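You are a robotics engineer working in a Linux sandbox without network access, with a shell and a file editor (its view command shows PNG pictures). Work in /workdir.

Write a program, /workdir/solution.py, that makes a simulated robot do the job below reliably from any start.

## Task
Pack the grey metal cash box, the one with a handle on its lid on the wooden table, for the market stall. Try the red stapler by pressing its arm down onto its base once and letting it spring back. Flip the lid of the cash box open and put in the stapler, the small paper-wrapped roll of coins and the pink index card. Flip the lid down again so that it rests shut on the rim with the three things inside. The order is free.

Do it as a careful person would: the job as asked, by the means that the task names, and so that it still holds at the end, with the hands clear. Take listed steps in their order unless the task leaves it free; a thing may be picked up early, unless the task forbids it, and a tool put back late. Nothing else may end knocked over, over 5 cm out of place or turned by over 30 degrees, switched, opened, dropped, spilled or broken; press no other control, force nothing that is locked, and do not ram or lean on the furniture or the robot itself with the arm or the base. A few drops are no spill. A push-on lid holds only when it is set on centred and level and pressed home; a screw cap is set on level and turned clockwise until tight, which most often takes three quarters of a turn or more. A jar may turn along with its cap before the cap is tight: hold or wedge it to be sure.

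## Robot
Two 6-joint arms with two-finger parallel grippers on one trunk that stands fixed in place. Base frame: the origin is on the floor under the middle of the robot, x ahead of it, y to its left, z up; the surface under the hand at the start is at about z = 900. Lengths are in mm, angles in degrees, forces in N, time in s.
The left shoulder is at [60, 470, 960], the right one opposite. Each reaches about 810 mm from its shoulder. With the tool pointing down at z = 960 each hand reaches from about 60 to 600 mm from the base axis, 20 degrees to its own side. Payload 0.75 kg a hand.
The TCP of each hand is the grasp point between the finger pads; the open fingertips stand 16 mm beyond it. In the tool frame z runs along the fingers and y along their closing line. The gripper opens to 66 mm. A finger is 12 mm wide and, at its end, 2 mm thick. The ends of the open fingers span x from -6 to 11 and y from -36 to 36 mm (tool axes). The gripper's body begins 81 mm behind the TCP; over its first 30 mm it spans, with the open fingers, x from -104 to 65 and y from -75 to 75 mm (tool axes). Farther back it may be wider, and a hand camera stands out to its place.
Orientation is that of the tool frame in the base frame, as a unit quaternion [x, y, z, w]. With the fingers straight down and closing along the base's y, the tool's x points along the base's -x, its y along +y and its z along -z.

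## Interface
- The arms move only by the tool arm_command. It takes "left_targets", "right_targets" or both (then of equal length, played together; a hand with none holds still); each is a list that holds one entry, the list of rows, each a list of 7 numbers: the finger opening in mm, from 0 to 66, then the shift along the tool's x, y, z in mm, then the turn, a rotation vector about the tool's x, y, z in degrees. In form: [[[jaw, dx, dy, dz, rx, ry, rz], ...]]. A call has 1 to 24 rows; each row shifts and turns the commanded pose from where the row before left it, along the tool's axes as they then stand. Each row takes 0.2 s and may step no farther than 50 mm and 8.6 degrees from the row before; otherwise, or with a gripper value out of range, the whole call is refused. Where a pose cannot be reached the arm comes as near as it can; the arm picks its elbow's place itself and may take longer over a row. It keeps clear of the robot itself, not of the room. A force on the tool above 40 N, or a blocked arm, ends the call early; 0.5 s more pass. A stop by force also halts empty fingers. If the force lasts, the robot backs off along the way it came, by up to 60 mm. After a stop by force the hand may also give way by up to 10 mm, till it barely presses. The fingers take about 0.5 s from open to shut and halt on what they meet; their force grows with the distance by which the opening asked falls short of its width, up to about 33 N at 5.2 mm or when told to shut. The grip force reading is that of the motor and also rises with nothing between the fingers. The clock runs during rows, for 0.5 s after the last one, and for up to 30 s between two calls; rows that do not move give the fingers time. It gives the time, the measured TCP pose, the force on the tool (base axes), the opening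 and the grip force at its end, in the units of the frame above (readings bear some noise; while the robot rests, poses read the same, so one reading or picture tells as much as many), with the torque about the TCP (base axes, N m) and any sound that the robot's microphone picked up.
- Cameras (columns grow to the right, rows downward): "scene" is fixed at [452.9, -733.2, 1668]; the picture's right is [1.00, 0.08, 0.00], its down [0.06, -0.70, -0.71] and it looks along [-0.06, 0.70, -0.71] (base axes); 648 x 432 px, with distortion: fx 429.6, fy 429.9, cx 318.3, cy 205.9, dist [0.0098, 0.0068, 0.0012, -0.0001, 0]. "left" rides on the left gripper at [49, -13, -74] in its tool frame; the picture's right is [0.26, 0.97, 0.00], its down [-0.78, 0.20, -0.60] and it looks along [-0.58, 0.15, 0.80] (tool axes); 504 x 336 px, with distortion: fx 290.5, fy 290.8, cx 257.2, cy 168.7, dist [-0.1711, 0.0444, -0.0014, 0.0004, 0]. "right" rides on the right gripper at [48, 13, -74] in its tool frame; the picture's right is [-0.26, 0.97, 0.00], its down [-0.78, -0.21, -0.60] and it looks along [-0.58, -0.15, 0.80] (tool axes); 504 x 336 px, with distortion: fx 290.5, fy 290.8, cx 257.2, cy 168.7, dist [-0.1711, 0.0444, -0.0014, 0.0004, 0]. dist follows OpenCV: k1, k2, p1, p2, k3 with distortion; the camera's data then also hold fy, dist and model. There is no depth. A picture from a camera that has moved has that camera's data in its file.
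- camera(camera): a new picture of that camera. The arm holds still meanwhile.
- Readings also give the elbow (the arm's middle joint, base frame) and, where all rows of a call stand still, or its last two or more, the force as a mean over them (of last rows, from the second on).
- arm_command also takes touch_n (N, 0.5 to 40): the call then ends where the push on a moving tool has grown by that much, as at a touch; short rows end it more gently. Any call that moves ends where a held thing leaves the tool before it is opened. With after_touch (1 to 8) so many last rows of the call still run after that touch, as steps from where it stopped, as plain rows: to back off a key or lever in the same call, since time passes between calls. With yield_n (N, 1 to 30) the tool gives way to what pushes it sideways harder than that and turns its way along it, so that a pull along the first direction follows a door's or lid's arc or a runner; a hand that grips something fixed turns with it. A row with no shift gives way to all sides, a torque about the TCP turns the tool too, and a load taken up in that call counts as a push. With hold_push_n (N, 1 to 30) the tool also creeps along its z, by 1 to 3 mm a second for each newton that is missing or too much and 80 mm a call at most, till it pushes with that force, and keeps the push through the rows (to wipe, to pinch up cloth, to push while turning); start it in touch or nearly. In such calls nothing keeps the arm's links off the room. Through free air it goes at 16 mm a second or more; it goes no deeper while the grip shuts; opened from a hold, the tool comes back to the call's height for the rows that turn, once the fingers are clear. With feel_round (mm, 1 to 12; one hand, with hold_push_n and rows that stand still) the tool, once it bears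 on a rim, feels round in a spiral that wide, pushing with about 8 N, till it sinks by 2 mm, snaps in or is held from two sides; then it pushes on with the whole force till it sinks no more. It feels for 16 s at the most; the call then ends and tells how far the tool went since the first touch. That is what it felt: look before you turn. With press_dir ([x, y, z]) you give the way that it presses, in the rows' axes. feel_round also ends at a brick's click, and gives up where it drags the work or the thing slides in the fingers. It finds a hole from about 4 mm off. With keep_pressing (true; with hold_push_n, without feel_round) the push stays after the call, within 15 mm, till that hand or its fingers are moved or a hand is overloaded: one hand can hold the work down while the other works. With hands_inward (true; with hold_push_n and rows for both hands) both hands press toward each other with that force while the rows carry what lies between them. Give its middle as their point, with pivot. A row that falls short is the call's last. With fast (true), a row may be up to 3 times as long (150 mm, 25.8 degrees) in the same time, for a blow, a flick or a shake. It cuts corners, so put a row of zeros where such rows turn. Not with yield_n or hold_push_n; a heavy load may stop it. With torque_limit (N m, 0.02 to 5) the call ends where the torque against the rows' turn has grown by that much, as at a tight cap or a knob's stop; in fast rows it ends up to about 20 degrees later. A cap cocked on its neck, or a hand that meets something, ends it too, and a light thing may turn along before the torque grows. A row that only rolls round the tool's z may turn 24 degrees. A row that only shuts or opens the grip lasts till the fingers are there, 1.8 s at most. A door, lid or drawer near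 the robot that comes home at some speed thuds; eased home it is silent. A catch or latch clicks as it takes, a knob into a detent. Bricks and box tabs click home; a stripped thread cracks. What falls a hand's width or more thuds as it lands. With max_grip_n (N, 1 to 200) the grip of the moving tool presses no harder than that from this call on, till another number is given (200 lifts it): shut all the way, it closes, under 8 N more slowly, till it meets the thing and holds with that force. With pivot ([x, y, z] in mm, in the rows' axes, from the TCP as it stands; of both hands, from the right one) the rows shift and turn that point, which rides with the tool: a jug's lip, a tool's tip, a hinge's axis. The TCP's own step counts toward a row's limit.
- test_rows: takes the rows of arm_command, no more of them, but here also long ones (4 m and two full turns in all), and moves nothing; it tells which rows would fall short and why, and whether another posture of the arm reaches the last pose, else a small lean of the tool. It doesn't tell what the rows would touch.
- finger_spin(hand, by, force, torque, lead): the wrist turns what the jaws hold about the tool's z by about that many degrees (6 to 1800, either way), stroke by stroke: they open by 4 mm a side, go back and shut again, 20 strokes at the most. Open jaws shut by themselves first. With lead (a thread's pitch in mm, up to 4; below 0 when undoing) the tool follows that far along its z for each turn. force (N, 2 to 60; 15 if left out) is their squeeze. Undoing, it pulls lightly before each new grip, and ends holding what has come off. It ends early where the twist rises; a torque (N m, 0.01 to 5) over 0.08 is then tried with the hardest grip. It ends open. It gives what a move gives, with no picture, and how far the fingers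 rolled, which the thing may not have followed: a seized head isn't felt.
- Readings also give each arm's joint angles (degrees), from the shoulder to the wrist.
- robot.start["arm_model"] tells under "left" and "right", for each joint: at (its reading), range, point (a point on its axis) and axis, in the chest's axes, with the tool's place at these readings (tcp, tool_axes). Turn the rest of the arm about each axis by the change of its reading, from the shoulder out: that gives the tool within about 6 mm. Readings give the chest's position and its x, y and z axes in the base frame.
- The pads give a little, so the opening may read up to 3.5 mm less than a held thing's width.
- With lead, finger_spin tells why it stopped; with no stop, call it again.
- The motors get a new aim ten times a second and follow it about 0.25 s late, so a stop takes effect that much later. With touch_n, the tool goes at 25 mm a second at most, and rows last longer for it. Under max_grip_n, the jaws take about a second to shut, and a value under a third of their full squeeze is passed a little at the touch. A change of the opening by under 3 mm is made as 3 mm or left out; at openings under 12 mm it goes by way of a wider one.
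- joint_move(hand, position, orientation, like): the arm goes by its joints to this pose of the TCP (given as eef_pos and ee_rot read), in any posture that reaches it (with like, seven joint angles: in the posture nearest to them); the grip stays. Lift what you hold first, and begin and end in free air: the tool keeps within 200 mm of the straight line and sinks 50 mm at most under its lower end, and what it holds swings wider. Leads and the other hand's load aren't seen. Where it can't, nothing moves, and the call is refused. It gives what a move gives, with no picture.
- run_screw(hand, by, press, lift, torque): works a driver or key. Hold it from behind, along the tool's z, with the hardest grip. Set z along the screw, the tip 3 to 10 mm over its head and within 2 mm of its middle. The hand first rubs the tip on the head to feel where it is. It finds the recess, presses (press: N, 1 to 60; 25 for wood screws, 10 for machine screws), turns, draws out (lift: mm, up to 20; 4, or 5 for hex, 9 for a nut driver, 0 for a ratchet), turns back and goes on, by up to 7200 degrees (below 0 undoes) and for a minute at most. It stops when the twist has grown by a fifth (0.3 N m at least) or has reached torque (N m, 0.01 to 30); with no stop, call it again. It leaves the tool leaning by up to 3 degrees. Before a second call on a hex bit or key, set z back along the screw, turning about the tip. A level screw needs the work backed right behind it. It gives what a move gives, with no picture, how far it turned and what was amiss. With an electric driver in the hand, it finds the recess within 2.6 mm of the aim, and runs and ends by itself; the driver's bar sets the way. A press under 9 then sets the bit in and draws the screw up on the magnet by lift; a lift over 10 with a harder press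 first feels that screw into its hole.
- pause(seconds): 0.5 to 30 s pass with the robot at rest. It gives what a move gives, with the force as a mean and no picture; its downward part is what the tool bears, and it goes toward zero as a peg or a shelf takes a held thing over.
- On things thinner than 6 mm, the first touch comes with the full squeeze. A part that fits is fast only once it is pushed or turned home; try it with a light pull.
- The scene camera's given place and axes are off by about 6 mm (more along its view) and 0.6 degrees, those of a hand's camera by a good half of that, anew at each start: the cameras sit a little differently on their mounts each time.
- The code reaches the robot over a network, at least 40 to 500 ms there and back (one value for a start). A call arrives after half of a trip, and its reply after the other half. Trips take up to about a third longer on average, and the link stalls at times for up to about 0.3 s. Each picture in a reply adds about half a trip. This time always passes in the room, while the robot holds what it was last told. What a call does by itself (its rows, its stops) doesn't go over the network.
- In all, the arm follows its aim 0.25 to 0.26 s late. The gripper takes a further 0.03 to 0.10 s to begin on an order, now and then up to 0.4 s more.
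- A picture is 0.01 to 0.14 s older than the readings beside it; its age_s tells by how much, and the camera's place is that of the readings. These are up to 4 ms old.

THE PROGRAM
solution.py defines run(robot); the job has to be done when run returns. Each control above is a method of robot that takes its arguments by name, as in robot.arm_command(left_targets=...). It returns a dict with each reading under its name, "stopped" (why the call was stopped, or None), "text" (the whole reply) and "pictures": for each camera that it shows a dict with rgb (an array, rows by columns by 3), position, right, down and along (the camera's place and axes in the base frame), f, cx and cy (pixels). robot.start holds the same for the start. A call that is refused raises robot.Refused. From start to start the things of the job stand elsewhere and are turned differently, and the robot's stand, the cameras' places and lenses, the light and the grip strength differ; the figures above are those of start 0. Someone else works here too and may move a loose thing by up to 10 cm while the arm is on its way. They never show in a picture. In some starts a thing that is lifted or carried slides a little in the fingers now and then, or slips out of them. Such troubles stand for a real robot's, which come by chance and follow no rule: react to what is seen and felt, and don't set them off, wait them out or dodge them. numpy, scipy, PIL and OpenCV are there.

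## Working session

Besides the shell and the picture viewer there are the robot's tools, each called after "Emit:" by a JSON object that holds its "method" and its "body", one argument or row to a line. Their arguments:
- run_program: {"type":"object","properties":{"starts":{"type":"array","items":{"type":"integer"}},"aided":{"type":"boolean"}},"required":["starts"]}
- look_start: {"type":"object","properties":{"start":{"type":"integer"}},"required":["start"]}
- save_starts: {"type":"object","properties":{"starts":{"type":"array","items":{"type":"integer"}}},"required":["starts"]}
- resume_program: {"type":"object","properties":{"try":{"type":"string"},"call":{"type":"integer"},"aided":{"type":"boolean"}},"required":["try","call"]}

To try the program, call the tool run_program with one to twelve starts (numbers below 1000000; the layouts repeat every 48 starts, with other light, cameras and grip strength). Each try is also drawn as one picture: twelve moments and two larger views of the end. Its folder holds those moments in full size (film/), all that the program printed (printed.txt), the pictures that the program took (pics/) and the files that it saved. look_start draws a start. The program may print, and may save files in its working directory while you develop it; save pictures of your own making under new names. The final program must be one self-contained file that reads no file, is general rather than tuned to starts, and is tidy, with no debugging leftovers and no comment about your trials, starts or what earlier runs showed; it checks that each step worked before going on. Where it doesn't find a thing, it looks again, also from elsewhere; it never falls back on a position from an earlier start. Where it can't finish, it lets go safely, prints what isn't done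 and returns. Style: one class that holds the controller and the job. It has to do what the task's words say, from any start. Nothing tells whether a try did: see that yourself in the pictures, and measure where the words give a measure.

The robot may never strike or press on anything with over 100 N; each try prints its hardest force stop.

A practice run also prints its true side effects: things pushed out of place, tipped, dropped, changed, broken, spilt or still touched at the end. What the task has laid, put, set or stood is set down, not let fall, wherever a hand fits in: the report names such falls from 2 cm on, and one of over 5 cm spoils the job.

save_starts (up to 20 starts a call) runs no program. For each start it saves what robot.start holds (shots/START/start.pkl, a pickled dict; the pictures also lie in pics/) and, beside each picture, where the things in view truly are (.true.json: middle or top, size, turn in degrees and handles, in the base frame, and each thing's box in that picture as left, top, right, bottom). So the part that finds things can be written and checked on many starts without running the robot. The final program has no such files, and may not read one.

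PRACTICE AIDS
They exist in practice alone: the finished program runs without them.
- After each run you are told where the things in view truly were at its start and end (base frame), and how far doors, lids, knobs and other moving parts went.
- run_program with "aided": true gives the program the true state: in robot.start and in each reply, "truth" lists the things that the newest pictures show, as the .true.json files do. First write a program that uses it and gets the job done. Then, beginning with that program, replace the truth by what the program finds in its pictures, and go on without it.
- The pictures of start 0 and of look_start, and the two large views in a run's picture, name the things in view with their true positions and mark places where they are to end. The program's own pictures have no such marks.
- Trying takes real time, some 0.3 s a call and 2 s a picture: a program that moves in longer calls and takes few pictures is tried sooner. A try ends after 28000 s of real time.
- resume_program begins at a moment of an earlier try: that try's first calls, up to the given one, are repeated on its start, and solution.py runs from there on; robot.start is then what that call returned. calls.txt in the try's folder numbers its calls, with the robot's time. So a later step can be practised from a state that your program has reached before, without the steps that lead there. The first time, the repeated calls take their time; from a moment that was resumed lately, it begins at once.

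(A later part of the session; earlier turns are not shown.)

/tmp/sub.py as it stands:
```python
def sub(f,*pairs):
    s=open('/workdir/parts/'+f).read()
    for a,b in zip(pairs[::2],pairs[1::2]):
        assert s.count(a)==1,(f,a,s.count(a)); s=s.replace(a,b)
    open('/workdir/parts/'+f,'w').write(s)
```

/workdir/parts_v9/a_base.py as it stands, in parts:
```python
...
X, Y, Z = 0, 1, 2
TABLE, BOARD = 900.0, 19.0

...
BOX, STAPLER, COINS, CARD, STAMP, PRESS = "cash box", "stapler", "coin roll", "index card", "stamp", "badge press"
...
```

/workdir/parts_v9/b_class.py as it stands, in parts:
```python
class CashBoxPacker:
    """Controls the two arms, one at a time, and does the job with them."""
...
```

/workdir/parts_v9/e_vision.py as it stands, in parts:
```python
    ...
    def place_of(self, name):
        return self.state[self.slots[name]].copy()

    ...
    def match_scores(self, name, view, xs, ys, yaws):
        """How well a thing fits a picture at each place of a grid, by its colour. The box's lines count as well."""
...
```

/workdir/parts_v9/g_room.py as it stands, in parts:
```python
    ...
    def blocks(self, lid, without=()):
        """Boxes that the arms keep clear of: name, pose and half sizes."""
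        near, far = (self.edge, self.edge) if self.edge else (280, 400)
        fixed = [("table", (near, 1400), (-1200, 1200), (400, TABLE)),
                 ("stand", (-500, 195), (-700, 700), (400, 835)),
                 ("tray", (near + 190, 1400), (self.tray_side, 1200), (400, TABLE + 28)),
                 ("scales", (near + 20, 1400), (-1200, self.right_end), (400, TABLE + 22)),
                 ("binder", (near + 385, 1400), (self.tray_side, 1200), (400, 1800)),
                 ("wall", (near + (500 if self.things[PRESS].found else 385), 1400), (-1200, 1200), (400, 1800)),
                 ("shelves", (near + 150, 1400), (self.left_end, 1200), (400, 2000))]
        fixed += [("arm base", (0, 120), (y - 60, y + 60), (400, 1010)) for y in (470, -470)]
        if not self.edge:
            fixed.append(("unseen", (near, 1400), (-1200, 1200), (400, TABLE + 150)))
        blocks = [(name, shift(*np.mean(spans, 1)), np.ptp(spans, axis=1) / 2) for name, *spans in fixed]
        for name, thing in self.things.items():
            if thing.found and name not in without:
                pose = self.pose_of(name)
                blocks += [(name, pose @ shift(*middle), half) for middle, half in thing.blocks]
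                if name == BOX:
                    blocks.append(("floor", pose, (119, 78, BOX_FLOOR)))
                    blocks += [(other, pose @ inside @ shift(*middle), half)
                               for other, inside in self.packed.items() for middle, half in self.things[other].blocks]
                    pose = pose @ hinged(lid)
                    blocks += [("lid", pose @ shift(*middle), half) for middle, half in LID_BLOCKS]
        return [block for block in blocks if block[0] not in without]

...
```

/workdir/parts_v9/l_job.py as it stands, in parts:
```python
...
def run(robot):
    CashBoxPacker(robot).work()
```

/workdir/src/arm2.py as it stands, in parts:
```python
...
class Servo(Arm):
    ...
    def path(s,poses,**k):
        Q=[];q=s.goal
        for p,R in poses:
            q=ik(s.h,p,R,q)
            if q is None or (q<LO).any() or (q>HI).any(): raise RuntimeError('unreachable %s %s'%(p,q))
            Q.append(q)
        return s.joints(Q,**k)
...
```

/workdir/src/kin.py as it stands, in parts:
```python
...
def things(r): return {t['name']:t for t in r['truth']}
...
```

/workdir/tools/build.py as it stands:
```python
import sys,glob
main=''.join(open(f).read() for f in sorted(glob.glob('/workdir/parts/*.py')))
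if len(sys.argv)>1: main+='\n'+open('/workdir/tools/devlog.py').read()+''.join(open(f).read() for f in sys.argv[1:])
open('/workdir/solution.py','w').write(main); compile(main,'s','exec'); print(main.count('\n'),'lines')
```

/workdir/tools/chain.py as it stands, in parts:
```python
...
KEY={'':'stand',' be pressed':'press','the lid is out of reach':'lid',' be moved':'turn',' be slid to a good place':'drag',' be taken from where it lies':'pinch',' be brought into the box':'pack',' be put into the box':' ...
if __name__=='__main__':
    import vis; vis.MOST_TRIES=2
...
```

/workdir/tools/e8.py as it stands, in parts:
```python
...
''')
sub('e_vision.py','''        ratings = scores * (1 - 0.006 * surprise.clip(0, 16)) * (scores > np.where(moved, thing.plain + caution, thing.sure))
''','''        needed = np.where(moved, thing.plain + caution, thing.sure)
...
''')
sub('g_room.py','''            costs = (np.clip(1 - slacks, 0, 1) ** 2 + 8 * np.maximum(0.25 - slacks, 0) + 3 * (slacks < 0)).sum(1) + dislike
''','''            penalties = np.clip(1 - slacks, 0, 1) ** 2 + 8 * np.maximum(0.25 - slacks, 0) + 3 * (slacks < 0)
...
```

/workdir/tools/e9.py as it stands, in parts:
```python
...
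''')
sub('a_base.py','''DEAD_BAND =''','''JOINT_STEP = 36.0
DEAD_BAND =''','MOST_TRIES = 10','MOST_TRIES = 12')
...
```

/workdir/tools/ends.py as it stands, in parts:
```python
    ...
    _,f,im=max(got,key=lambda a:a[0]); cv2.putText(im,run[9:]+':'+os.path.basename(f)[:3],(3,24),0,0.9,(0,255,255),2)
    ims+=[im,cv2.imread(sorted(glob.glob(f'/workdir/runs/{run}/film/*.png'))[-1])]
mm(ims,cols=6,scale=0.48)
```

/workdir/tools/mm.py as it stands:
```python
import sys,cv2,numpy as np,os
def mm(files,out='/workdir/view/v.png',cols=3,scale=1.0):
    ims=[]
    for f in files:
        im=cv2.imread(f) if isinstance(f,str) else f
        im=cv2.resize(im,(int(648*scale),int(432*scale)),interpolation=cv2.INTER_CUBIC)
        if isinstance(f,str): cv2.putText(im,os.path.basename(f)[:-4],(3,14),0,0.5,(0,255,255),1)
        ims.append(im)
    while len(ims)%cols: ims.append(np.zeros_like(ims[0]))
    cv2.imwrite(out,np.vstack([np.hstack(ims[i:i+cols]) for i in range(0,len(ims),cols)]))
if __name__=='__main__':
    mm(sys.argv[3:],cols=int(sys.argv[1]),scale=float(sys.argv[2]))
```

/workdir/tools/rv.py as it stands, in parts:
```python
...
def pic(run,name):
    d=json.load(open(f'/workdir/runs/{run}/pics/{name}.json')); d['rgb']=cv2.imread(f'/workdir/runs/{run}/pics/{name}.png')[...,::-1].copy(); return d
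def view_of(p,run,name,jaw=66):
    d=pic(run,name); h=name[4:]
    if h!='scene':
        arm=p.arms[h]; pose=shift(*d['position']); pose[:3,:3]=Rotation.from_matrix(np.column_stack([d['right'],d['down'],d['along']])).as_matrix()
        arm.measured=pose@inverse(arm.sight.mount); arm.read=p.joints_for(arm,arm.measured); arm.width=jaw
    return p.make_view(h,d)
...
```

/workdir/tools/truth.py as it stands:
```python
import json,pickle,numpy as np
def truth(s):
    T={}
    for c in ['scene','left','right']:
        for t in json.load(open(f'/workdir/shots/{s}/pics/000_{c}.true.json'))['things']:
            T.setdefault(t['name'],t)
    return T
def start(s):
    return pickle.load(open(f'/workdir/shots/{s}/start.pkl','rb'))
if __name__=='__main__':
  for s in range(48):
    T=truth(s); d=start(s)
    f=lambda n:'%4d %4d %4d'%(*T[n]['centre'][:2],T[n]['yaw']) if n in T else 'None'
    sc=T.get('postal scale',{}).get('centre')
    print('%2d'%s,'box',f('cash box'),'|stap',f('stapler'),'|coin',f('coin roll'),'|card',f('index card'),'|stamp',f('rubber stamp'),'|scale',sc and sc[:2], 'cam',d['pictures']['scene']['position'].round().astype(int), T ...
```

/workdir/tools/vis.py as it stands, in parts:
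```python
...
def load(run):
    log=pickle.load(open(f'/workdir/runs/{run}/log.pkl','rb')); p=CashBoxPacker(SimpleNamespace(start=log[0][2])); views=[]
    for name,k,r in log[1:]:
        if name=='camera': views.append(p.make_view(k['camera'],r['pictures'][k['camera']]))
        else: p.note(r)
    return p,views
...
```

```bash
cd /workdir; sed -n 365,610p solution.py; ls tools; cat tools/rv.py; cat runs/053_start141/pics/005_left.json | head -c 900; ls runs/053_start141/pics | head -30 | tr '\n' ' '
```

```text
    # joints and of the cameras' mounts. Every picture refines it by the things' outlines.

    def start_estimate(self):
        spreads = {("scene", "mount"): [5, 5, 10, 0.6, 0.6, 0.6]}
        for hand in ("left", "right"):
            spreads[hand, "offset"] = [0.8, 1, 0.8, 2.5, 1.3, 2.5]
            spreads[hand, "sag"] = [1e-3, 0.04, 0.15, 0.4, 0.4, 1e-3]
            spreads[hand, "mount"] = [2.3, 2.3, 5, 0.35, 0.35, 0.35]
        spreads.update({name: [1, 1, 1] for name in self.things})
        ends = np.cumsum([len(spread) for spread in spreads.values()])
        self.slots = {key: np.arange(end - len(spread), end) for (key, spread), end in zip(spreads.items(), ends)}
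        self.state = np.zeros(ends[-1])
        self.covariance = np.diag(np.concatenate(list(spreads.values())) ** 2.0)

    def place_of(self, name):
        return self.state[self.slots[name]].copy()

    def pose_of(self, name, state=None):
        return lying(*np.moveaxis((self.state if state is None else state)[..., self.slots[name]], -1, 0))

    def forget(self, key, values, spread):
        """Start a part of the estimate afresh."""
        slots = self.slots[key]
        self.state[slots] = values
        self.covariance[slots, :] = self.covariance[:, slots] = 0
        self.covariance[slots, slots] = np.square(spread)

    def believe(self, name, place, spread=8.0):
        self.forget(name, place, [spread, spread, spread / 2])
        self.things[name].found = True

    def camera_pose(self, view, state=None):
        state = self.state if state is None else state
        pose = view.mount @ motion(state[..., self.slots[view.name, "mount"]])
        return self.carrier_pose(view, state) @ pose

    def carrier_pose(self, view, state):
        if view.name == "scene":
            return np.eye(4)
        arm = self.arms[view.name]
        return self.tool_at(arm, view.joints + self.joint_errors(arm, view.torques, state))

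    @staticmethod
    def pixels(view, points):
        """Where points, given in the camera's frame, show in the picture."""
        depth = np.maximum(points[..., Z], 1)
        x, y = points[..., X] / depth, points[..., Y] / depth
        k1, k2, p1, p2, _ = view.distortion
        square = np.minimum(x * x + y * y, 2.5)
        gain = 1 + square * (k1 + square * k2)
        bent = np.stack([x * gain + 2 * p1 * x * y + p2 * (square + 2 * x * x),
                         y * gain + 2 * p2 * x * y + p1 * (square + 2 * y * y)], -1)
        return np.clip(bent * view.focal + view.centre, -3000, 3000)

    @staticmethod
    def sample(image, pixels, outside=0.0):
        pixels = pixels.astype(np.float32)
        return cv2.remap(image, pixels[..., 0], pixels[..., 1], cv2.INTER_LINEAR, borderValue=outside)

    def level_pixels(self, view, xs, ys, z):
        """Pixels of a level grid, rows along x and columns along y."""
        return self.pixels(view, apply(inverse(self.camera_pose(view)), grid(xs[:, None], ys, z)))

    def make_view(self, name, picture):
        """A picture with its camera's model, the parts hidden by the arms, and its colour maps."""
        pose = shift(*picture["position"])
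        axes = np.column_stack([picture["right"], picture["down"], picture["along"]])
        pose[:3, :3] = Rotation.from_matrix(axes).as_matrix()
        view = SimpleNamespace(name=name, mount=pose, distortion=np.array(picture["dist"], float),
                               focal=np.array([picture["f"], picture["fy"]]),
                               centre=np.array([picture["cx"], picture["cy"]]),
                               rgb=np.asarray(picture["rgb"], np.float32))
        if name != "scene":
            arm = self.arms[name]
            view.joints, view.jaw = arm.read, arm.width
            view.torques = self.weight_torques(arm, arm.read)
            view.mount = inverse(self.tool_at(arm, arm.read)) @ pose
        view.arms = [(arm, self.true_joints(arm), arm.width, self.load_balls(arm, 24)) for arm in self.arms.values()]
        view.hidden = self.hidden_by_arms(view)
        view.maps = self.colour_maps(view)
        return view

    def hidden_by_arms(self, view):
        height, width = view.rgb.shape[:2]
        pixels = np.stack(np.meshgrid(np.arange(1.5, width, 4), np.arange(1.5, height, 4)), -1)
        rays = cv2.undistortPoints(((pixels - view.centre) / view.focal).reshape(-1, 1, 2), np.eye(3), view.distortion)
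        rays = np.c_[rays[:, 0], np.ones(len(rays))]
        rays /= np.linalg.norm(rays, axis=1, keepdims=True)
        hidden = np.zeros(len(rays), bool)
        for arm, joints, jaw, load in view.arms:
            if arm.name == view.name:
                joints = view.joints + self.joint_errors(arm, view.torques, self.state)
            balls = np.vstack([self.hand_balls(jaw), load])
            centres, radii = self.arm_balls(arm, joints, balls)
            centres = apply(inverse(self.camera_pose(view)), centres)
            distances = np.linalg.norm(centres, axis=1)
            radii = radii + (2 if arm.name == view.name else 10)
            apart = distances > radii + 12
            hidden |= (rays @ centres[apart].T > np.sqrt(distances[apart] ** 2 - radii[apart] ** 2)).any(1)
        return cv2.resize(hidden.reshape(pixels.shape[:2]).astype(np.float32), (width, height))

    def colour_maps(self, view):
        """How much each pixel is of each colour, from 0 to 1, judged against the table's wood."""
        logs = np.log(cv2.GaussianBlur(view.rgb, (0, 0), 0.7) + 6)
        features = np.dstack([logs[..., 0] - logs[..., 1], logs[..., 1] - logs[..., 2], logs[..., 1]])
        pixels = self.level_pixels(view, np.arange(300, 620, 8.0), np.arange(-450, 400, 8.0), TABLE)
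        red, yellow, light = self.sample(features, pixels)[self.sample(view.hidden, pixels, 1) < 0.1].T
        wood = (red + yellow > 0.18) & (red + yellow < 0.65) & (abs(red - yellow) < 0.18) & (light > 3.9)
        if wood.sum() > 40:
            self.wood[view.name] = np.median([red[wood], yellow[wood], light[wood]], axis=1)
        table = self.wood.get(view.name, np.array([0.16, 0.2, 5.0]))
        red, yellow, light = np.moveaxis(features - table.astype(np.float32), -1, 0)
        warmth = red + yellow

        def above(values, level, softness):
            return np.clip(0.5 + (values - np.float32(level)) / softness, 0, 1)

        lit = above(light, -1.5, 0.4)
        return {
            "light": light,
            "shades": np.dstack([light, 1.5 * warmth]),
            "line": cv2.morphologyEx(light, cv2.MORPH_BLACKHAT, np.ones((7, 7), np.uint8)) * 3,
            "cool": above(-warmth, 0.12, 0.16),
            "dark": above(-light, 0.85, 0.4),
            "grey": above(-warmth, 0.12, 0.16) * above(warmth, -0.385, 0.07) * above(yellow - red, -0.25, 0.1) * lit,
            "pink": above(red - yellow, 0.2, 0.16) * above(-yellow, 0.07, 0.08) * above(-red, -0.5, 0.15) * lit,
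            "red": above(red, 0.3, 0.25) * above(red - yellow, 0.33, 0.2) * above(yellow, -0.27, 0.1),
            "orange": above(warmth, 0.25, 0.3) * above(yellow, 0.03, 0.1) * lit,
            "brown": above(warmth, 0.17, 0.2) * above(yellow, 0.02, 0.1) * above(-light, 0.05, 0.3) * lit,
        }

    def probe_scores(self, view, xs, ys, yaws, probes, layer):
        """Weighted sums of probes at each place of a grid. layer turns level pixels into values for each yaw."""
        probes, cell = np.array(probes, float), xs[1] - xs[0]
        pad = int(np.hypot(probes[:, X], probes[:, Y]).max() / cell) + 2
        wide_x, wide_y = (axis[0] + cell * np.arange(-pad, len(axis) + pad) for axis in (xs, ys))
        layers = {z: layer(self.level_pixels(view, wide_x, wide_y, TABLE + z)) for z in set(probes[:, Z])}
        scores = np.zeros((len(yaws), len(xs), len(ys)), np.float32)
        for number, yaw in enumerate(yaws):
            cells = np.round(apply(turn(Z, yaw), probes[:, :3]) / cell).astype(int) + pad
            for (i, j, _), (z, weight) in zip(cells, probes[:, 2:]):
                scores[number] += np.float32(weight) * layers[z][number][i:i + len(xs), j:j + len(ys)]
        return scores / np.maximum(probes[:, 3], 0).sum()

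    def match_scores(self, name, view, xs, ys, yaws):
        """How well a thing fits a picture at each place of a grid, by its colour. The box's lines count as well."""
        thing, scores = self.things[name], partial(self.probe_scores, view, xs, ys, yaws)

        def colour(pixels):
            evidence = view.maps[thing.colour] - (0.5 if name == BOX else 0.2)
            return [self.sample(evidence * (1 - view.hidden), pixels)] * len(yaws)

        def lines(pixels):
            cell = xs[1] - xs[0]
            image = cv2.GaussianBlur(self.sample(view.maps["shades"], pixels), (0, 0), 1.5 / cell)
            along_x, along_y = np.gradient(image, cell, axis=(0, 1))
            squares = (along_y - 1j * along_x) ** 2
            clear = cv2.erode(1 - self.sample(view.hidden, pixels, 1), np.ones((3, 3), np.uint8))
            directions = clear * squares.sum(-1) / (abs(squares).sum(-1) + 0.015 ** 2)
            return [(directions * np.exp(-2j * np.radians(yaw))).real for yaw in yaws]

        if name != BOX:
            return scores(thing.probes, colour)
        return 0.4 * scores(thing.probes[self.lid], colour) + 0.5 * scores(thing.lines[self.lid], lines)

    def match_grid(self, name, view, place, leeway, cell, yaws):
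        """Places around a given one, and their scores."""
        xs, ys = (middle + np.arange(-half, half + cell / 2, cell) for middle, half in zip(place, leeway))
        yaws = place[2] + yaws
        places = np.stack(np.meshgrid(yaws, xs, ys, indexing="ij"), -1)[..., [1, 2, 0]]
        on_table = xs[:, None] > (self.edge or 0) + 25 * (name == STAMP)
        return places, self.match_scores(name, view, xs, ys, yaws) * on_table

    def discover(self, name, views, cells=9):
        """Search the table and the open box for a thing, in pictures that may be out of line by some grid cells."""
        thing, total = self.things[name], 0
        middle, leeway = np.add(thing.zone, (40 if self.lid and name in PACKED else 0, 0))
        yaws = np.arange(-thing.period / 2, thing.period / 2, 4 if name == BOX else 9)
        for view in views:
            places, scores = self.match_grid(name, view, (*middle, self.place_of(name)[2]), leeway, 3.5, yaws)
            for other in self.things:
                if other != name and self.things[other].found:
                    offsets = apply(inverse(self.pose_of(other)), np.dstack([places[0, ..., :2], 0 * scores[0]]))
                    half = abs(self.things[other].parts[0]).max(0) + 8 if other != BOX or not self.lid else [0, 0]
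                    scores[:, (abs(offsets[..., X]) < half[X]) & (abs(offsets[..., Y]) < half[Y])] = 0
            scores = np.clip(scores - thing.sure / 2, 0, None)
            total = total + maximum_filter(scores, (3, cells, cells), mode="wrap") + 0.2 * scores
        thing.found = False
        if total.max() > thing.sure * 0.7:
            self.believe(name, places[np.unravel_index(total.argmax(), total.shape)], 15)

    def varied_states(self):
        return self.state + 1e-3 * np.vstack([np.zeros(len(self.state)), np.eye(len(self.state))])

    def track(self, name, view, caution=np.inf):
        """Match a known thing in a picture, with some caution also elsewhere. Tells whether it shows."""
        thing, states = self.things[name], self.varied_states()
        to_camera = inverse(self.camera_pose(view, states))
        pixels = self.pixels(view, apply(to_camera @ self.pose_of(name, states), np.vstack(thing.parts)))
        slopes = (pixels[1:] - pixels[0]).reshape(len(self.state), -1).T
        slopes = np.linalg.pinv(slopes[:, self.slots[name]]) @ slopes
        doubt = slopes @ self.covariance @ slopes.T + np.diag([3.0, 3.0, 4.0]) ** 2
        reach = {CARD: 90, COINS: 90, PRESS: 0}.get(name, 48)
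        places, scores = self.match_grid(name, view, self.place_of(name), (129, 129), 3, np.linspace(-reach, reach, 31))
        offsets = places - self.place_of(name)
        surprise = ((offsets @ np.linalg.inv(doubt)) * offsets).sum(-1)
        moved = surprise > (16 if caution else 10)
        needed = np.where(moved, thing.plain + caution, thing.sure)
        ratings = scores * (1 - 0.006 * surprise.clip(0, 16)) * (scores > needed)
        best = np.unravel_index(ratings.argmax(), scores.shape)
        if ratings[best] <= max(scores.max() - 0.3, 0):
            return False
        if moved[best]:
            self.believe(name, places[best], 20)
            return self.track(name, view)
        places, scores = self.match_grid(name, view, places[best], (20, 20), 1, np.arange(-16, 17, 2))
        places, weights = places.reshape(-1, 3), np.exp((scores.ravel() - scores.max()) / 0.02)
        noise = np.cov(places.T, aweights=weights, bias=True) + np.eye(3) * thing.blur ** 2
        gain = self.covariance @ slopes.T @ np.linalg.inv(slopes @ self.covariance @ slopes.T + noise)
        self.state = self.state + gain @ (np.average(places, 0, weights) - self.place_of(name))
        self.covariance = self.covariance - gain @ slopes @ self.covariance
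        return True

    def spots(self, name):
        """Some points that a look at the thing should take in."""
        thing = self.things[name]
        points = np.vstack([thing.parts[0], apply(hinged(self.lid), thing.parts[1])] if name == BOX else thing.parts)
        return apply(self.pose_of(name), points[::len(points) // 12 | 1] * [1.1, 1.1, 1])

    def outline_of(self, view, pose, shape, least_spacing):
        """Points along a convex part's outline, their pixels and their outward normals."""
        x, y, z = apply(pose, shape).mean(0)
        facing = apply(turn(X, bearing(y, np.hypot(x, z))) @ turn(Y, -bearing(x, z)) @ pose, shape)
        if facing[:, Z].min() < 10 or z < 0:
            return None
        hull = cv2.convexHull((1000 * facing[:, :2] / facing[:, 2:]).astype(np.float32), returnPoints=False)
        hull = shape[np.r_[hull[:, 0], hull[0]]]
        lengths = np.r_[0, np.cumsum(np.linalg.norm(np.diff(hull, axis=0), axis=1))]
        spacing = max(np.linalg.norm([x, y, z]) * 5 / view.focal[0], least_spacing)
        marks = np.arange(0, lengths[-1] - 0.3, spacing)[:, None] + [0, 0.3]
        points = np.stack([np.interp(marks, lengths, column) for column in hull.T], -1)
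        return self.with_normals(view, pose, points[:, 0], points[:, 1])

    def with_normals(self, view, pose, points, neighbours):
        pixels = self.pixels(view, apply(pose, points))
        tangents = self.pixels(view, apply(pose, neighbours)) - pixels
allchain.sh
an1.py
an2.py
an3.py
an4.py
an5.py
an6.py
an7.py
an8.py
b_box.py
b_box2.py
b_lid.py
b_thing.py
build.py
calls.py
camlib.py
chain.py
chain2.py
chain3.py
col.py
crop.py
cwhy.py
devlog.py
e1.py
e2.py
e3.py
e4.py
e5.py
e6.py
e7.py
e8.py
e9.py
efit.py
ends.py
fake.py
gfit.py
gfit2.py
judge.py
many.sh
mm.py
mont.py
plib.py
plot.py
replay.py
rv.py
short.sh
shorter.sh
sub.py
summ.py
surv.py
t_022.py
t_114.py
t_22.py
t_56.py
t_bad.py
t_coin.py
t_coin2.py
t_coin3.py
t_cons.py
t_cons2.py
t_cyc.py
t_d.py
t_dir.py
t_drag.py
t_edge.py
t_edge2.py
t_fall.py
t_finger.py
t_finger2.py
t_fl.py
t_fl2.py
t_flick.py
t_flick2.py
t_front.py
t_front2.py
t_g.py
t_g2.py
t_grip.py
t_handle.py
t_held.py
t_hook.py
t_jump.py
t_jump2.py
t_k.py
t_lid.py
t_maps.py
t_miss.py
t_moved.py
t_or.py
t_person.py
t_piv.py
t_press.py
t_pri.py
t_pull.py
t_put.py
t_ref.py
t_same.py
t_scene.py
t_st.py
t_sur.py
t_sur2.py
t_text.py
t_top.py
t_trav.py
t_why.py
tr.sh
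truth.py
vis.py
"""views from a run folder's pics, with a saved state"""
from vis import *
import json,os
def state(run,n):
    p=CashBoxPacker.__new__(CashBoxPacker); keep,truth=pickle.load(open(f'/workdir/runs/{run}/state_{n}.pkl','rb')); vars(p).update(keep); return p,truth
def pic(run,name):
    d=json.load(open(f'/workdir/runs/{run}/pics/{name}.json')); d['rgb']=cv2.imread(f'/workdir/runs/{run}/pics/{name}.png')[...,::-1].copy(); return d
def view_of(p,run,name,jaw=66):
    d=pic(run,name); h=name[4:]
    if h!='scene':
        arm=p.arms[h]; pose=shift(*d['position']); pose[:3,:3]=Rotation.from_matrix(np.column_stack([d['right'],d['down'],d['along']])).as_matrix()
        arm.measured=pose@inverse(arm.sight.mount); arm.read=p.joints_for(arm,arm.measured); arm.width=jaw
    return p.make_view(h,d)
def dots(im,px,col=(0,255,0)):
    for u in px.reshape(-1,2): cv2.circle(im,tuple(np.round(u*16).astype(int).tolist()),16,col,-1,cv2.LINE_AA,4)
def bgr(view): return view.rgb[...,::-1].clip(0,255).astype(np.uint8).copy()
{"position": [248.9, 507.5, 1324.4], "right": [0.9139, 0.0894, 0.3961], "down": [-0.1345, -0.8538, 0.5029], "along": [0.3832, -0.5128, -0.7682], "f": 290.5, "cx": 257.2, "cy": 168.7, "fy": 290.8, "dist": [-0.1711, 0.0444, -0.0014, 0.0004, 0], "model": "radial", "age_s": 0.046}000_left.json 000_left.png 000_right.json 000_right.png 000_scene.json 000_scene.png 003_scene.json 003_scene.png 005_left.json 005_left.png 008_left.json 008_left.png 014_right.json 014_right.png 016_right.json 016_right.png 018_right.json 018_right.png 023_left.json 023_left.png 029_left.json 029_left.png 036_left.json 036_left.png 053_left.json 053_left.png 056_left.json 056_left.png 064_left.json 064_left.png 
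```

```bash
cd /workdir/tools; cat vis.py | head -30; cat > t_badge.py <<'E'
"""survey replay from pics: where are the stamp and the press believed to be"""
from rv import *
import glob,sys
from multiprocessing import Pool
cv2.setNumThreads(1)
START=pickle.load(open('/workdir/runs/052_start116/log.pkl','rb'))[0][2]
class R: start=START; Refused=KeyError
def survey(run):
    st=dict(START); st['pictures']={h:pic(run,'000_'+h) for h in ('left','right','scene')}
    rb=R(); rb.start=START
    p=CashBoxPacker(rb); p.wood={}
    names=[os.path.basename(f)[:-4] for f in sorted(glob.glob(f'/workdir/runs/{run}/pics/*.png'))][3:9]
    for h in ('left','right','scene'): view_of(p,run,'000_'+h)
    views=[]
    def get(n):
        views.append(view_of(p,run,n))
        for a in p.arms.values(): a.read=a.home
        return views[-1]
    p.picture=lambda h:get(names[0]); p.scan=lambda:[get(n) for n in names[1:]]; p.find_front=lambda v:None
    p.survey(); return p,views
def one(run):
    try: p,views=survey(run)
    except Exception as e: return run,repr(e)
    s,q=p.place_of(STAMP),p.place_of(PRESS)
    return run,'L%d edge %d stamp %s %s press %s %s  rel %s'%(int(run[9:])%48,p.edge,p.things[STAMP].found,s[:2].round(),p.things[PRESS].found,q[:2].round(),(q[:2]-[p.edge+460,s[1]+70]).round())
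if __name__=='__main__':
    runs=[r for r in sorted(os.listdir('/workdir/runs')) if r[:3] in sys.argv[1:]]
    with Pool(os.cpu_count()) as pool:
        for r in pool.imap(one,runs): print(*r,flush=True)
E
nproc; time OMP_NUM_THREADS=1 OPENBLAS_NUM_THREADS=1 timeout 560 python3 t_badge.py 053 052 048 043
```

```text
import sys,pickle,time,glob; sys.path[:0]=['/workdir/tools']
from truth import *
from mm import mm
exec(''.join(open(f).read() for f in sorted(glob.glob('/workdir/parts/*.py'))))
np.set_printoptions(precision=1,suppress=True,linewidth=220)
NAMES={BOX:'cash box',STAPLER:'stapler',COINS:'coin roll',CARD:'index card',STAMP:'rubber stamp'}
def tp(T,n):
    if n==PRESS: return tp(T,STAMP)*[1,1,0]+[355,70,0]
    t=T[NAMES[n]]; return np.array([*t['centre'][:2],t['yaw']+180.])
def err(p,T,n,per=180): d=p-tp(T,n); d[2]=wrapped(d[2],per); return d
def draw(v,view,mask=False):
    im=view.rgb[...,::-1].copy()
    if mask: im[...,0]+=60*view.hidden
    im=im.clip(0,255).astype(np.uint8)
    for o,c,pts,px,n in v.thing_samples(view)+(v.finger_samples(view) if view.name!='scene' and view.jaw>60 else []):
        for u in px: cv2.circle(im,tuple(np.round(u*16).astype(int).tolist()),12,(0,255,0),-1,cv2.LINE_AA,4)
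    for n in(COINS,STAMP):
        if v.things[n].found:
            for u in v.pixels(view,apply(inverse(v.camera_pose(view))@v.pose_of(n),v.things[n].parts[0])): cv2.circle(im,tuple(np.round(u*16).astype(int).tolist()),12,(255,255,0),-1,cv2.LINE_AA,4)
    return im
def load(run):
    log=pickle.load(open(f'/workdir/runs/{run}/log.pkl','rb')); p=CashBoxPacker(SimpleNamespace(start=log[0][2])); views=[]
    for name,k,r in log[1:]:
        if name=='camera': views.append(p.make_view(k['camera'],r['pictures'][k['camera']]))
        else: p.note(r)
    return p,views
S13=[0,7,39,12,36,38,25,18,44,22,17,35]
def edge_of(s): T=truth(s); return T['rubber stamp']['centre'][0]-60
def fmt(e): return '%5.1f %5.1f %5.1f'%tuple(e)
2
043_start100 L4 edge 289 stamp True [ 354. -390.] press True [ 704. -313.]  rel [-46.   6.]
043_start101 L5 edge 388 stamp True [ 452. -386.] press True [ 805. -327.]  rel [-43. -11.]
043_start102 L6 edge 335 stamp True [ 402. -379.] press True [ 752. -302.]  rel [-43.   6.]
043_start103 L7 edge 329 stamp True [ 399. -432.] press True [ 752. -352.]  rel [-37.  10.]
043_start104 L8 edge 342 stamp True [ 410. -435.] press True [ 763. -355.]  rel [-39.  10.]
043_start105 L9 edge 282 stamp True [ 354. -379.] press True [ 704. -310.]  rel [-39.  -0.]
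043_start106 L10 edge 291 stamp True [ 357. -382.] press True [ 819. -299.]  rel [68. 14.]
043_start107 L11 edge 333 stamp True [ 378. -428.] press True [ 749. -352.]  rel [-44.   6.]
043_start96 L0 edge 291 stamp True [ 357. -470.] press True [ 704. -397.]  rel [-48.   3.]
043_start97 L1 edge 285 stamp True [ 354. -284.] press True [ 704. -204.]  rel [-42.  10.]
043_start98 L2 edge 340 stamp True [ 406. -222.] press True [ 756. -148.]  rel [-44.   3.]
043_start99 L3 edge 337 stamp True [ 402. -337.] press True [ 766. -243.]  rel [-31.  24.]
048_start108 L12 edge 284 stamp True [ 354. -382.] press True [ 700. -302.]  rel [-45.  10.]
048_start109 L13 edge 337 stamp True [ 388. -432.] press True [ 752. -355.]  rel [-45.   6.]
048_start110 L14 edge 342 stamp True [ 406. -432.] press True [ 760. -344.]  rel [-43.  17.]
048_start111 L15 edge 284 stamp True [ 340. -379.] press True [ 693. -306.]  rel [-52.   3.]
048_start112 L16 edge 293 stamp True [ 357. -477.] press True [ 707. -400.]  rel [-46.   6.]
048_start113 L17 edge 339 stamp True [ 402. -225.] press True [ 752. -148.]  rel [-47.   6.]
048_start114 L18 edge 288 stamp True [ 354. -211.] press True [ 704. -142.]  rel [-45.  -0.]
048_start115 L19 edge 286 stamp True [ 354. -382.] press True [ 812. -302.]  rel [66. 10.]
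048_start116 L20 edge 286 stamp True [ 354. -270.] press True [ 704. -201.]  rel [-43.  -0.]
048_start117 L21 edge 292 stamp True [ 357. -480.] press True [ 808. -408.]  rel [56.  3.]
048_start118 L22 edge 286 stamp True [ 346. -550.] press True [ 700. -506.]  rel [-46. -25.]
048_start119 L23 edge 286 stamp True [ 346. -456.] press True [ 805. -386.]  rel [59. -0.]
052_start116 L20 edge 286 stamp True [ 354. -270.] press True [ 707. -201.]  rel [-39.  -0.]
052_start121 L25 edge 389 stamp True [ 434. -463.] press True [ 805. -397.]  rel [-44.  -4.]
052_start122 L26 edge 384 stamp True [ 455. -382.] press True [ 798. -316.]  rel [-47.  -4.]
052_start123 L27 edge 336 stamp True [ 402. -334.] press True [ 760. -271.]  rel [-37.  -8.]
052_start124 L28 edge 343 stamp True [ 410. -316.] press True [ 760. -250.]  rel [-44.  -4.]
052_start126 L30 edge 331 stamp True [ 396. -435.] press True [ 742. -355.]  rel [-49.  10.]
052_start127 L31 edge 279 stamp True [ 343. -382.] press True [ 686. -302.]  rel [-53.  10.]
052_start128 L32 edge 288 stamp True [ 350. -344.] press True [ 704. -260.]  rel [-45.  14.]
052_start129 L33 edge 287 stamp True [ 350. -372.] press True [ 710. -296.]  rel [-37.   6.]
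052_start130 L34 edge 288 stamp True [ 354. -382.] press True [ 696. -310.]  rel [-52.   3.]
052_start131 L35 edge 339 stamp True [ 388. -432.] press True [ 749. -348.]  rel [-51.  14.]
052_start132 L36 edge 287 stamp True [ 354. -281.] press True [ 700. -201.]  rel [-48.  10.]
053_start133 L37 edge 288 stamp True [ 350. -386.] press True [ 816. -302.]  rel [67. 14.]
053_start134 L38 edge 292 stamp True [ 357. -386.] press True [ 704. -316.]  rel [-49.  -0.]
053_start136 L40 edge 282 stamp True [ 354. -267.] press True [ 693. -201.]  rel [-49.  -4.]
053_start137 L41 edge 286 stamp True [ 350. -278.] press True [ 816. -201.]  rel [69.  6.]
053_start138 L42 edge 287 stamp True [ 354. -284.] press True [ 700. -212.]  rel [-48.   3.]
053_start139 L43 edge 282 stamp True [ 346. -386.] press True [ 696. -306.]  rel [-46.  10.]
053_start141 L45 edge 282 stamp True [ 346. -379.] press True [ 805. -299.]  rel [63. 10.]
053_start142 L46 edge 285 stamp True [ 354. -281.] press True [ 693. -208.]  rel [-52.   3.]
053_start143 L47 edge 288 stamp True [ 357. -477.] press True [ 700. -400.]  rel [-49.   6.]
053_start144 L0 edge 293 stamp True [ 360. -484.] press True [ 812. -414.]  rel [59. -0.]
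053_start145 L1 edge 287 stamp True [ 354. -288.] press True [ 714. -215.]  rel [-33.   3.]
053_start146 L2 edge 334 stamp True [ 402. -222.] press True [ 746. -152.]  rel [-49.  -0.]
real	2m52.422s
user	5m3.794s
sys	0m17.258s
```

```bash
cd /workdir/tools; python3 - <<'E'
from sub import sub
sub('e_vision.py', """        on_table = xs[:, None] > (self.edge or 0) + 25 * (name == STAMP)
        return places, self.match_scores(name, view, xs, ys, yaws) * on_table
""", """        scores = self.match_scores(name, view, xs, ys, yaws)
        if self.edge:
            scores[:, (xs <= self.edge + 25 * (name == STAMP)) | (xs > self.edge + TABLE_DEPTH - 40)] = 0
        return places, scores
""", '''"""Places around a given one, and their scores."""''', '''"""Places around a given one, and their scores. Those off the table get none."""''')
sub('g_room.py', "(500 if self.things[PRESS].found else 385)", "(TABLE_DEPTH if self.things[PRESS].found else 385)")
sub('a_base.py', "TABLE, BOARD = 900.0, 19.0", "TABLE, TABLE_DEPTH, BOARD = 900.0, 500.0, 19.0")
E
grep -n "TABLE_DEPTH" ../parts/*.py | awk '{print length($0), $0}'; time OMP_NUM_THREADS=1 OPENBLAS_NUM_THREADS=1 timeout 570 python3 t_badge.py 053 052 048 043 041 040 039 | awk '{printf "%s %s |", substr($1,1,3)"/"substr($1,10), $2; for(i=3;i<=NF;i++) if($i=="press"){printf " %s", $(i+1)} else if($i=="rel"){for(j=i+1;j<=NF;j++) printf " %s",$j}; printf (NR%3?"\t":"\n")}'
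```

```text
68 ../parts/a_base.py:18:TABLE, TABLE_DEPTH, BOARD = 900.0, 500.0, 19.0
130 ../parts/e_vision.py:175:            scores[:, (xs <= self.edge + 25 * (name == STAMP)) | (xs > self.edge + TABLE_DEPTH - 40)] = 0
143 ../parts/g_room.py:13:                 ("wall", (near + (TABLE_DEPTH if self.things[PRESS].found else 385), 1400), (-1200, 1200), (400, 1800)),
039/0 L0 | True [-42. 3.]	039/12 L12 | True [-51. 6.]	039/15 L15 | True [-48. -0.]
039/17 L17 | True [-47. 6.]	039/22 L22 | True [-53. 10.]	039/25 L25 | True [-37. -4.]
039/3 L3 | True [-38. 3.]	039/36 L36 | True [-54. 6.]	039/39 L39 | True [-43. -0.]
039/43 L43 | True [-39. 3.]	039/44 L44 | True [-44. -22.]	039/9 L9 | True [-49. -4.]
040/49 L1 | True [-49. -4.]	040/50 L2 | True [-46. 3.]	040/52 L4 | True [-48. -0.]
040/53 L5 | True [-44. -14.]	040/54 L6 | True [-49. 6.]	040/56 L8 | True [-44. 3.]
040/58 L10 | True [-46. -8.]	040/60 L12 | True [-39. 10.]	040/61 L13 | True [-49. 6.]
040/62 L14 | True [-44. 10.]	040/66 L18 | True [-48. -4.]	040/84 L36 | True [-50. 3.]
041/64 L16 | True [-45. -4.]	041/67 L19 | True [-39. -22.]	041/68 L20 | True [-38. -0.]
041/69 L21 | True [-51. 3.]	041/71 L23 | True [-52. -8.]	041/74 L26 | True [-50. 3.]
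041/75 L27 | True [-46. 3.]	041/76 L28 | True [-41. 3.]	041/77 L29 | True [-49. 3.]
041/78 L30 | True [-52. 6.]	041/79 L31 | True [-42. 3.]	041/80 L32 | True [-45. 6.]
043/100 L4 | True [-46. 6.]	043/101 L5 | True [-43. -11.]	043/102 L6 | True [-43. 6.]
043/103 L7 | True [-37. 10.]	043/104 L8 | True [-39. 10.]	043/105 L9 | True [-39. -0.]
043/106 L10 | True [-48. 10.]	043/107 L11 | True [-44. 6.]	043/96 L0 | True [-48. 3.]
043/97 L1 | True [-42. 10.]	043/98 L2 | True [-44. 3.]	043/99 L3 | True [-31. 24.]
048/108 L12 | True [-45. 10.]	048/109 L13 | True [-45. 6.]	048/110 L14 | True [-43. 17.]
048/111 L15 | True [-52. 3.]	048/112 L16 | True [-46. 6.]	048/113 L17 | True [-47. 6.]
048/114 L18 | True [-45. -0.]	048/115 L19 | True [-36. -4.]	048/116 L20 | True [-43. -0.]
048/117 L21 | True [-39. -0.]	048/118 L22 | True [-46. -25.]	048/119 L23 | True [-50. -11.]
052/116 L20 | True [-39. -0.]	052/121 L25 | True [-44. -4.]	052/122 L26 | True [-47. -4.]
052/123 L27 | True [-37. -8.]	052/124 L28 | True [-44. -4.]	052/126 L30 | True [-49. 10.]
052/127 L31 | True [-53. 10.]	052/128 L32 | True [-45. 14.]	052/129 L33 | True [-37. 6.]
052/130 L34 | True [-52. 3.]	052/131 L35 | True [-51. 14.]	052/132 L36 | True [-48. 10.]
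053/133 L37 | True [-49. 6.]	053/134 L38 | True [-49. -0.]	053/136 L40 | True [-49. -4.]
053/137 L41 | True [-29. 6.]	053/138 L42 | True [-48. 3.]	053/139 L43 | True [-46. 10.]
053/141 L45 | True [-39. 3.]	053/142 L46 | True [-52. 3.]	053/143 L47 | True [-49. 6.]
053/144 L0 | True [-39. 14.]	053/145 L1 | True [-33. 3.]	053/146 L2 | True [-49. -0.]
real	4m44.321s
user	8m29.990s
sys	0m19.356s
```

```bash
cd /workdir/tools; python3 - <<'E'
from sub import sub
sub('g_room.py', """        fixed = [("table",""", """        depth = TABLE_DEPTH if self.things[PRESS].found else 385
        fixed = [("table",""", "(near + (TABLE_DEPTH if self.things[PRESS].found else 385), 1400)", "(near + depth, 1400)")
E
cat > moved.py <<'E'
"""moved.py RUN -> first and last film frame overlaid (red/cyan)"""
import sys,os,glob,cv2,numpy as np
from mm import mm
ims=[]
for run in sorted((r for r in os.listdir('/workdir/runs') if r[:3]==sys.argv[1]),key=lambda r:int(r[9:])):
    fs=sorted(glob.glob(f'/workdir/runs/{run}/film/*.png'))
    a,b=[cv2.imread(f)[...,1].astype(float) for f in (fs[0],fs[-1])]; b*=np.median((a+5)/(b+5))
    m,d=(a+b)/2,(a-b)*1.2
    im=np.dstack([m+d,m+d,m-d]).clip(0,255).astype(np.uint8); cv2.putText(im,run[9:],(3,30),0,1.1,(0,255,255),2); ims.append(im)
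mm(ims,cols=4,scale=0.75)
E
python3 moved.py 053
```

```text
(no output)
```

View /workdir/view/v.png

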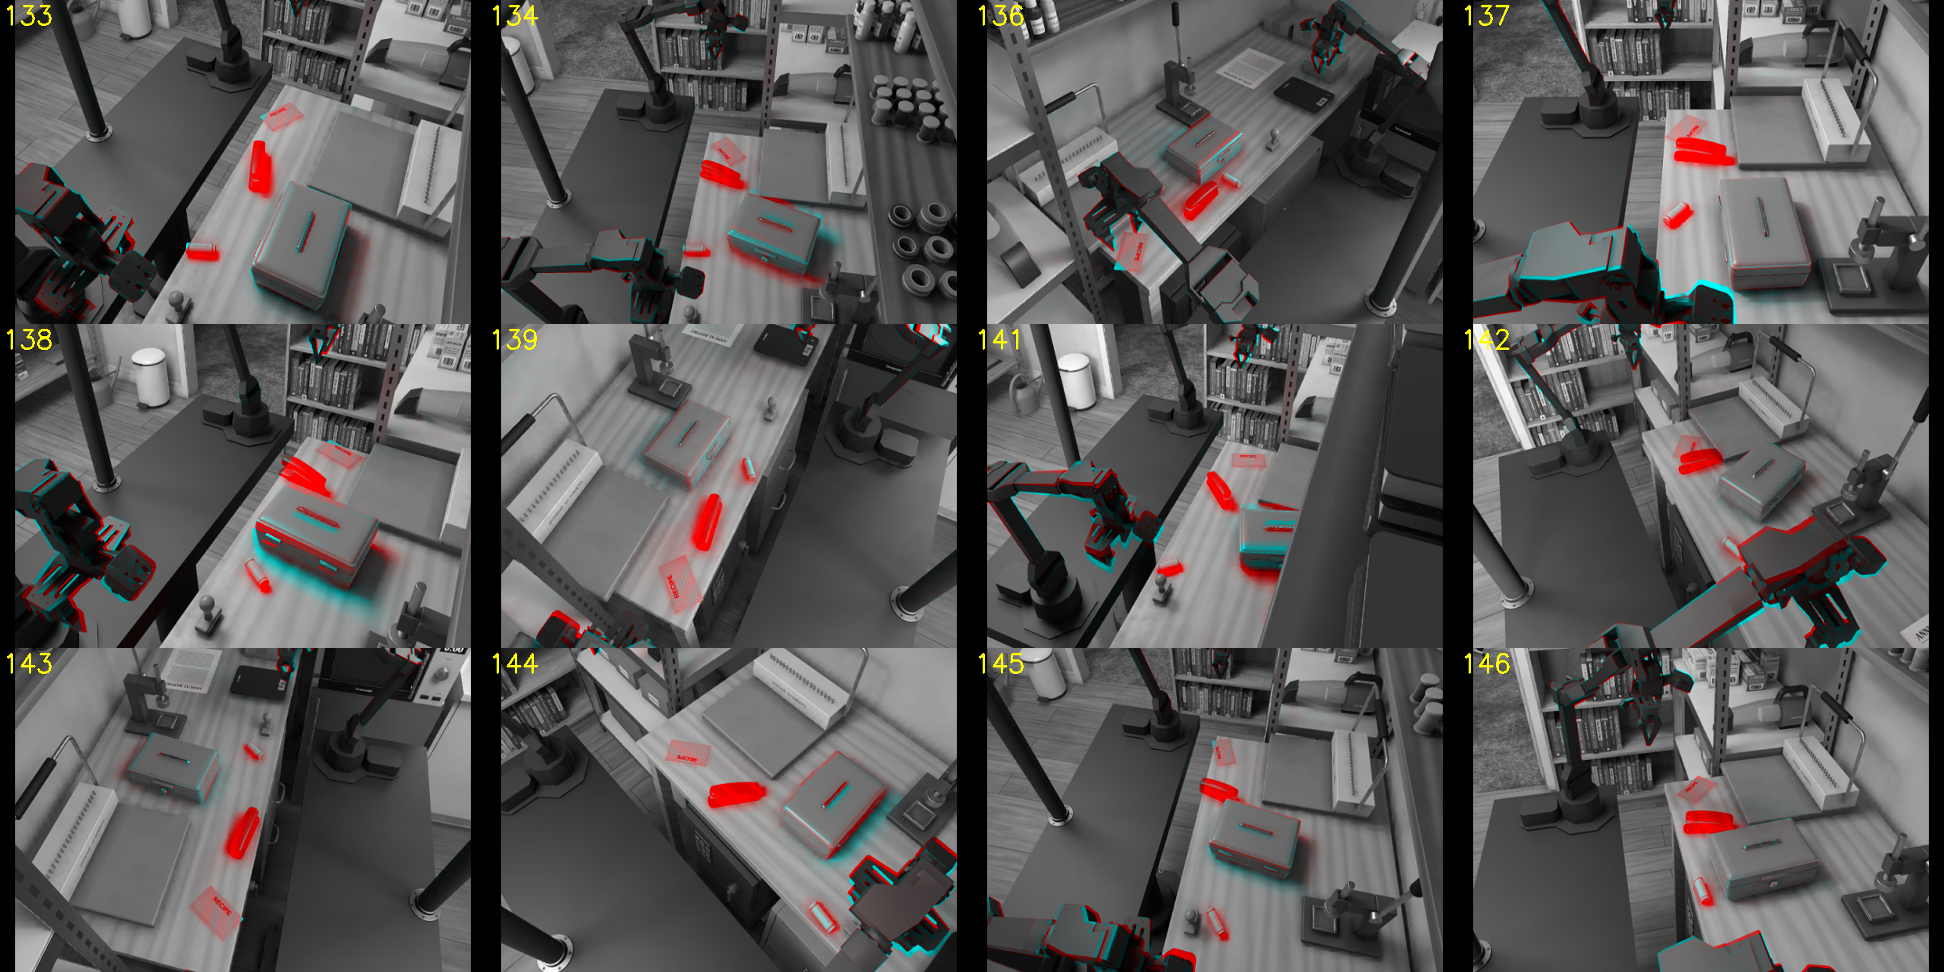

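```bash
cd /workdir; python3 tools/build.py; awk 'length>120' solution.py | wc -l; diff solution_053.py solution.py; python3 -c "import solution"; cp solution.py solution_055.py; rm -rf parts_v10; cp -r parts parts_v10
```

```text
2047 lines
0
18c18
< TABLE, BOARD = 900.0, 19.0
---
> TABLE, TABLE_DEPTH, BOARD = 900.0, 500.0, 19.0
531c531
<         """Places around a given one, and their scores."""
---
>         """Places around a given one, and their scores. Those off the table get none."""
535,536c535,538
<         on_table = xs[:, None] > (self.edge or 0) + 25 * (name == STAMP)
<         return places, self.match_scores(name, view, xs, ys, yaws) * on_table
---
>         scores = self.match_scores(name, view, xs, ys, yaws)
>         if self.edge:
>             scores[:, (xs <= self.edge + 25 * (name == STAMP)) | (xs > self.edge + TABLE_DEPTH - 40)] = 0
>         return places, scores
888a891
>         depth = TABLE_DEPTH if self.things[PRESS].found else 385
894c897
<                  ("wall", (near + (500 if self.things[PRESS].found else 385), 1400), (-1200, 1200), (400, 1800)),
---
>                  ("wall", (near + depth, 1400), (-1200, 1200), (400, 1800)),
```

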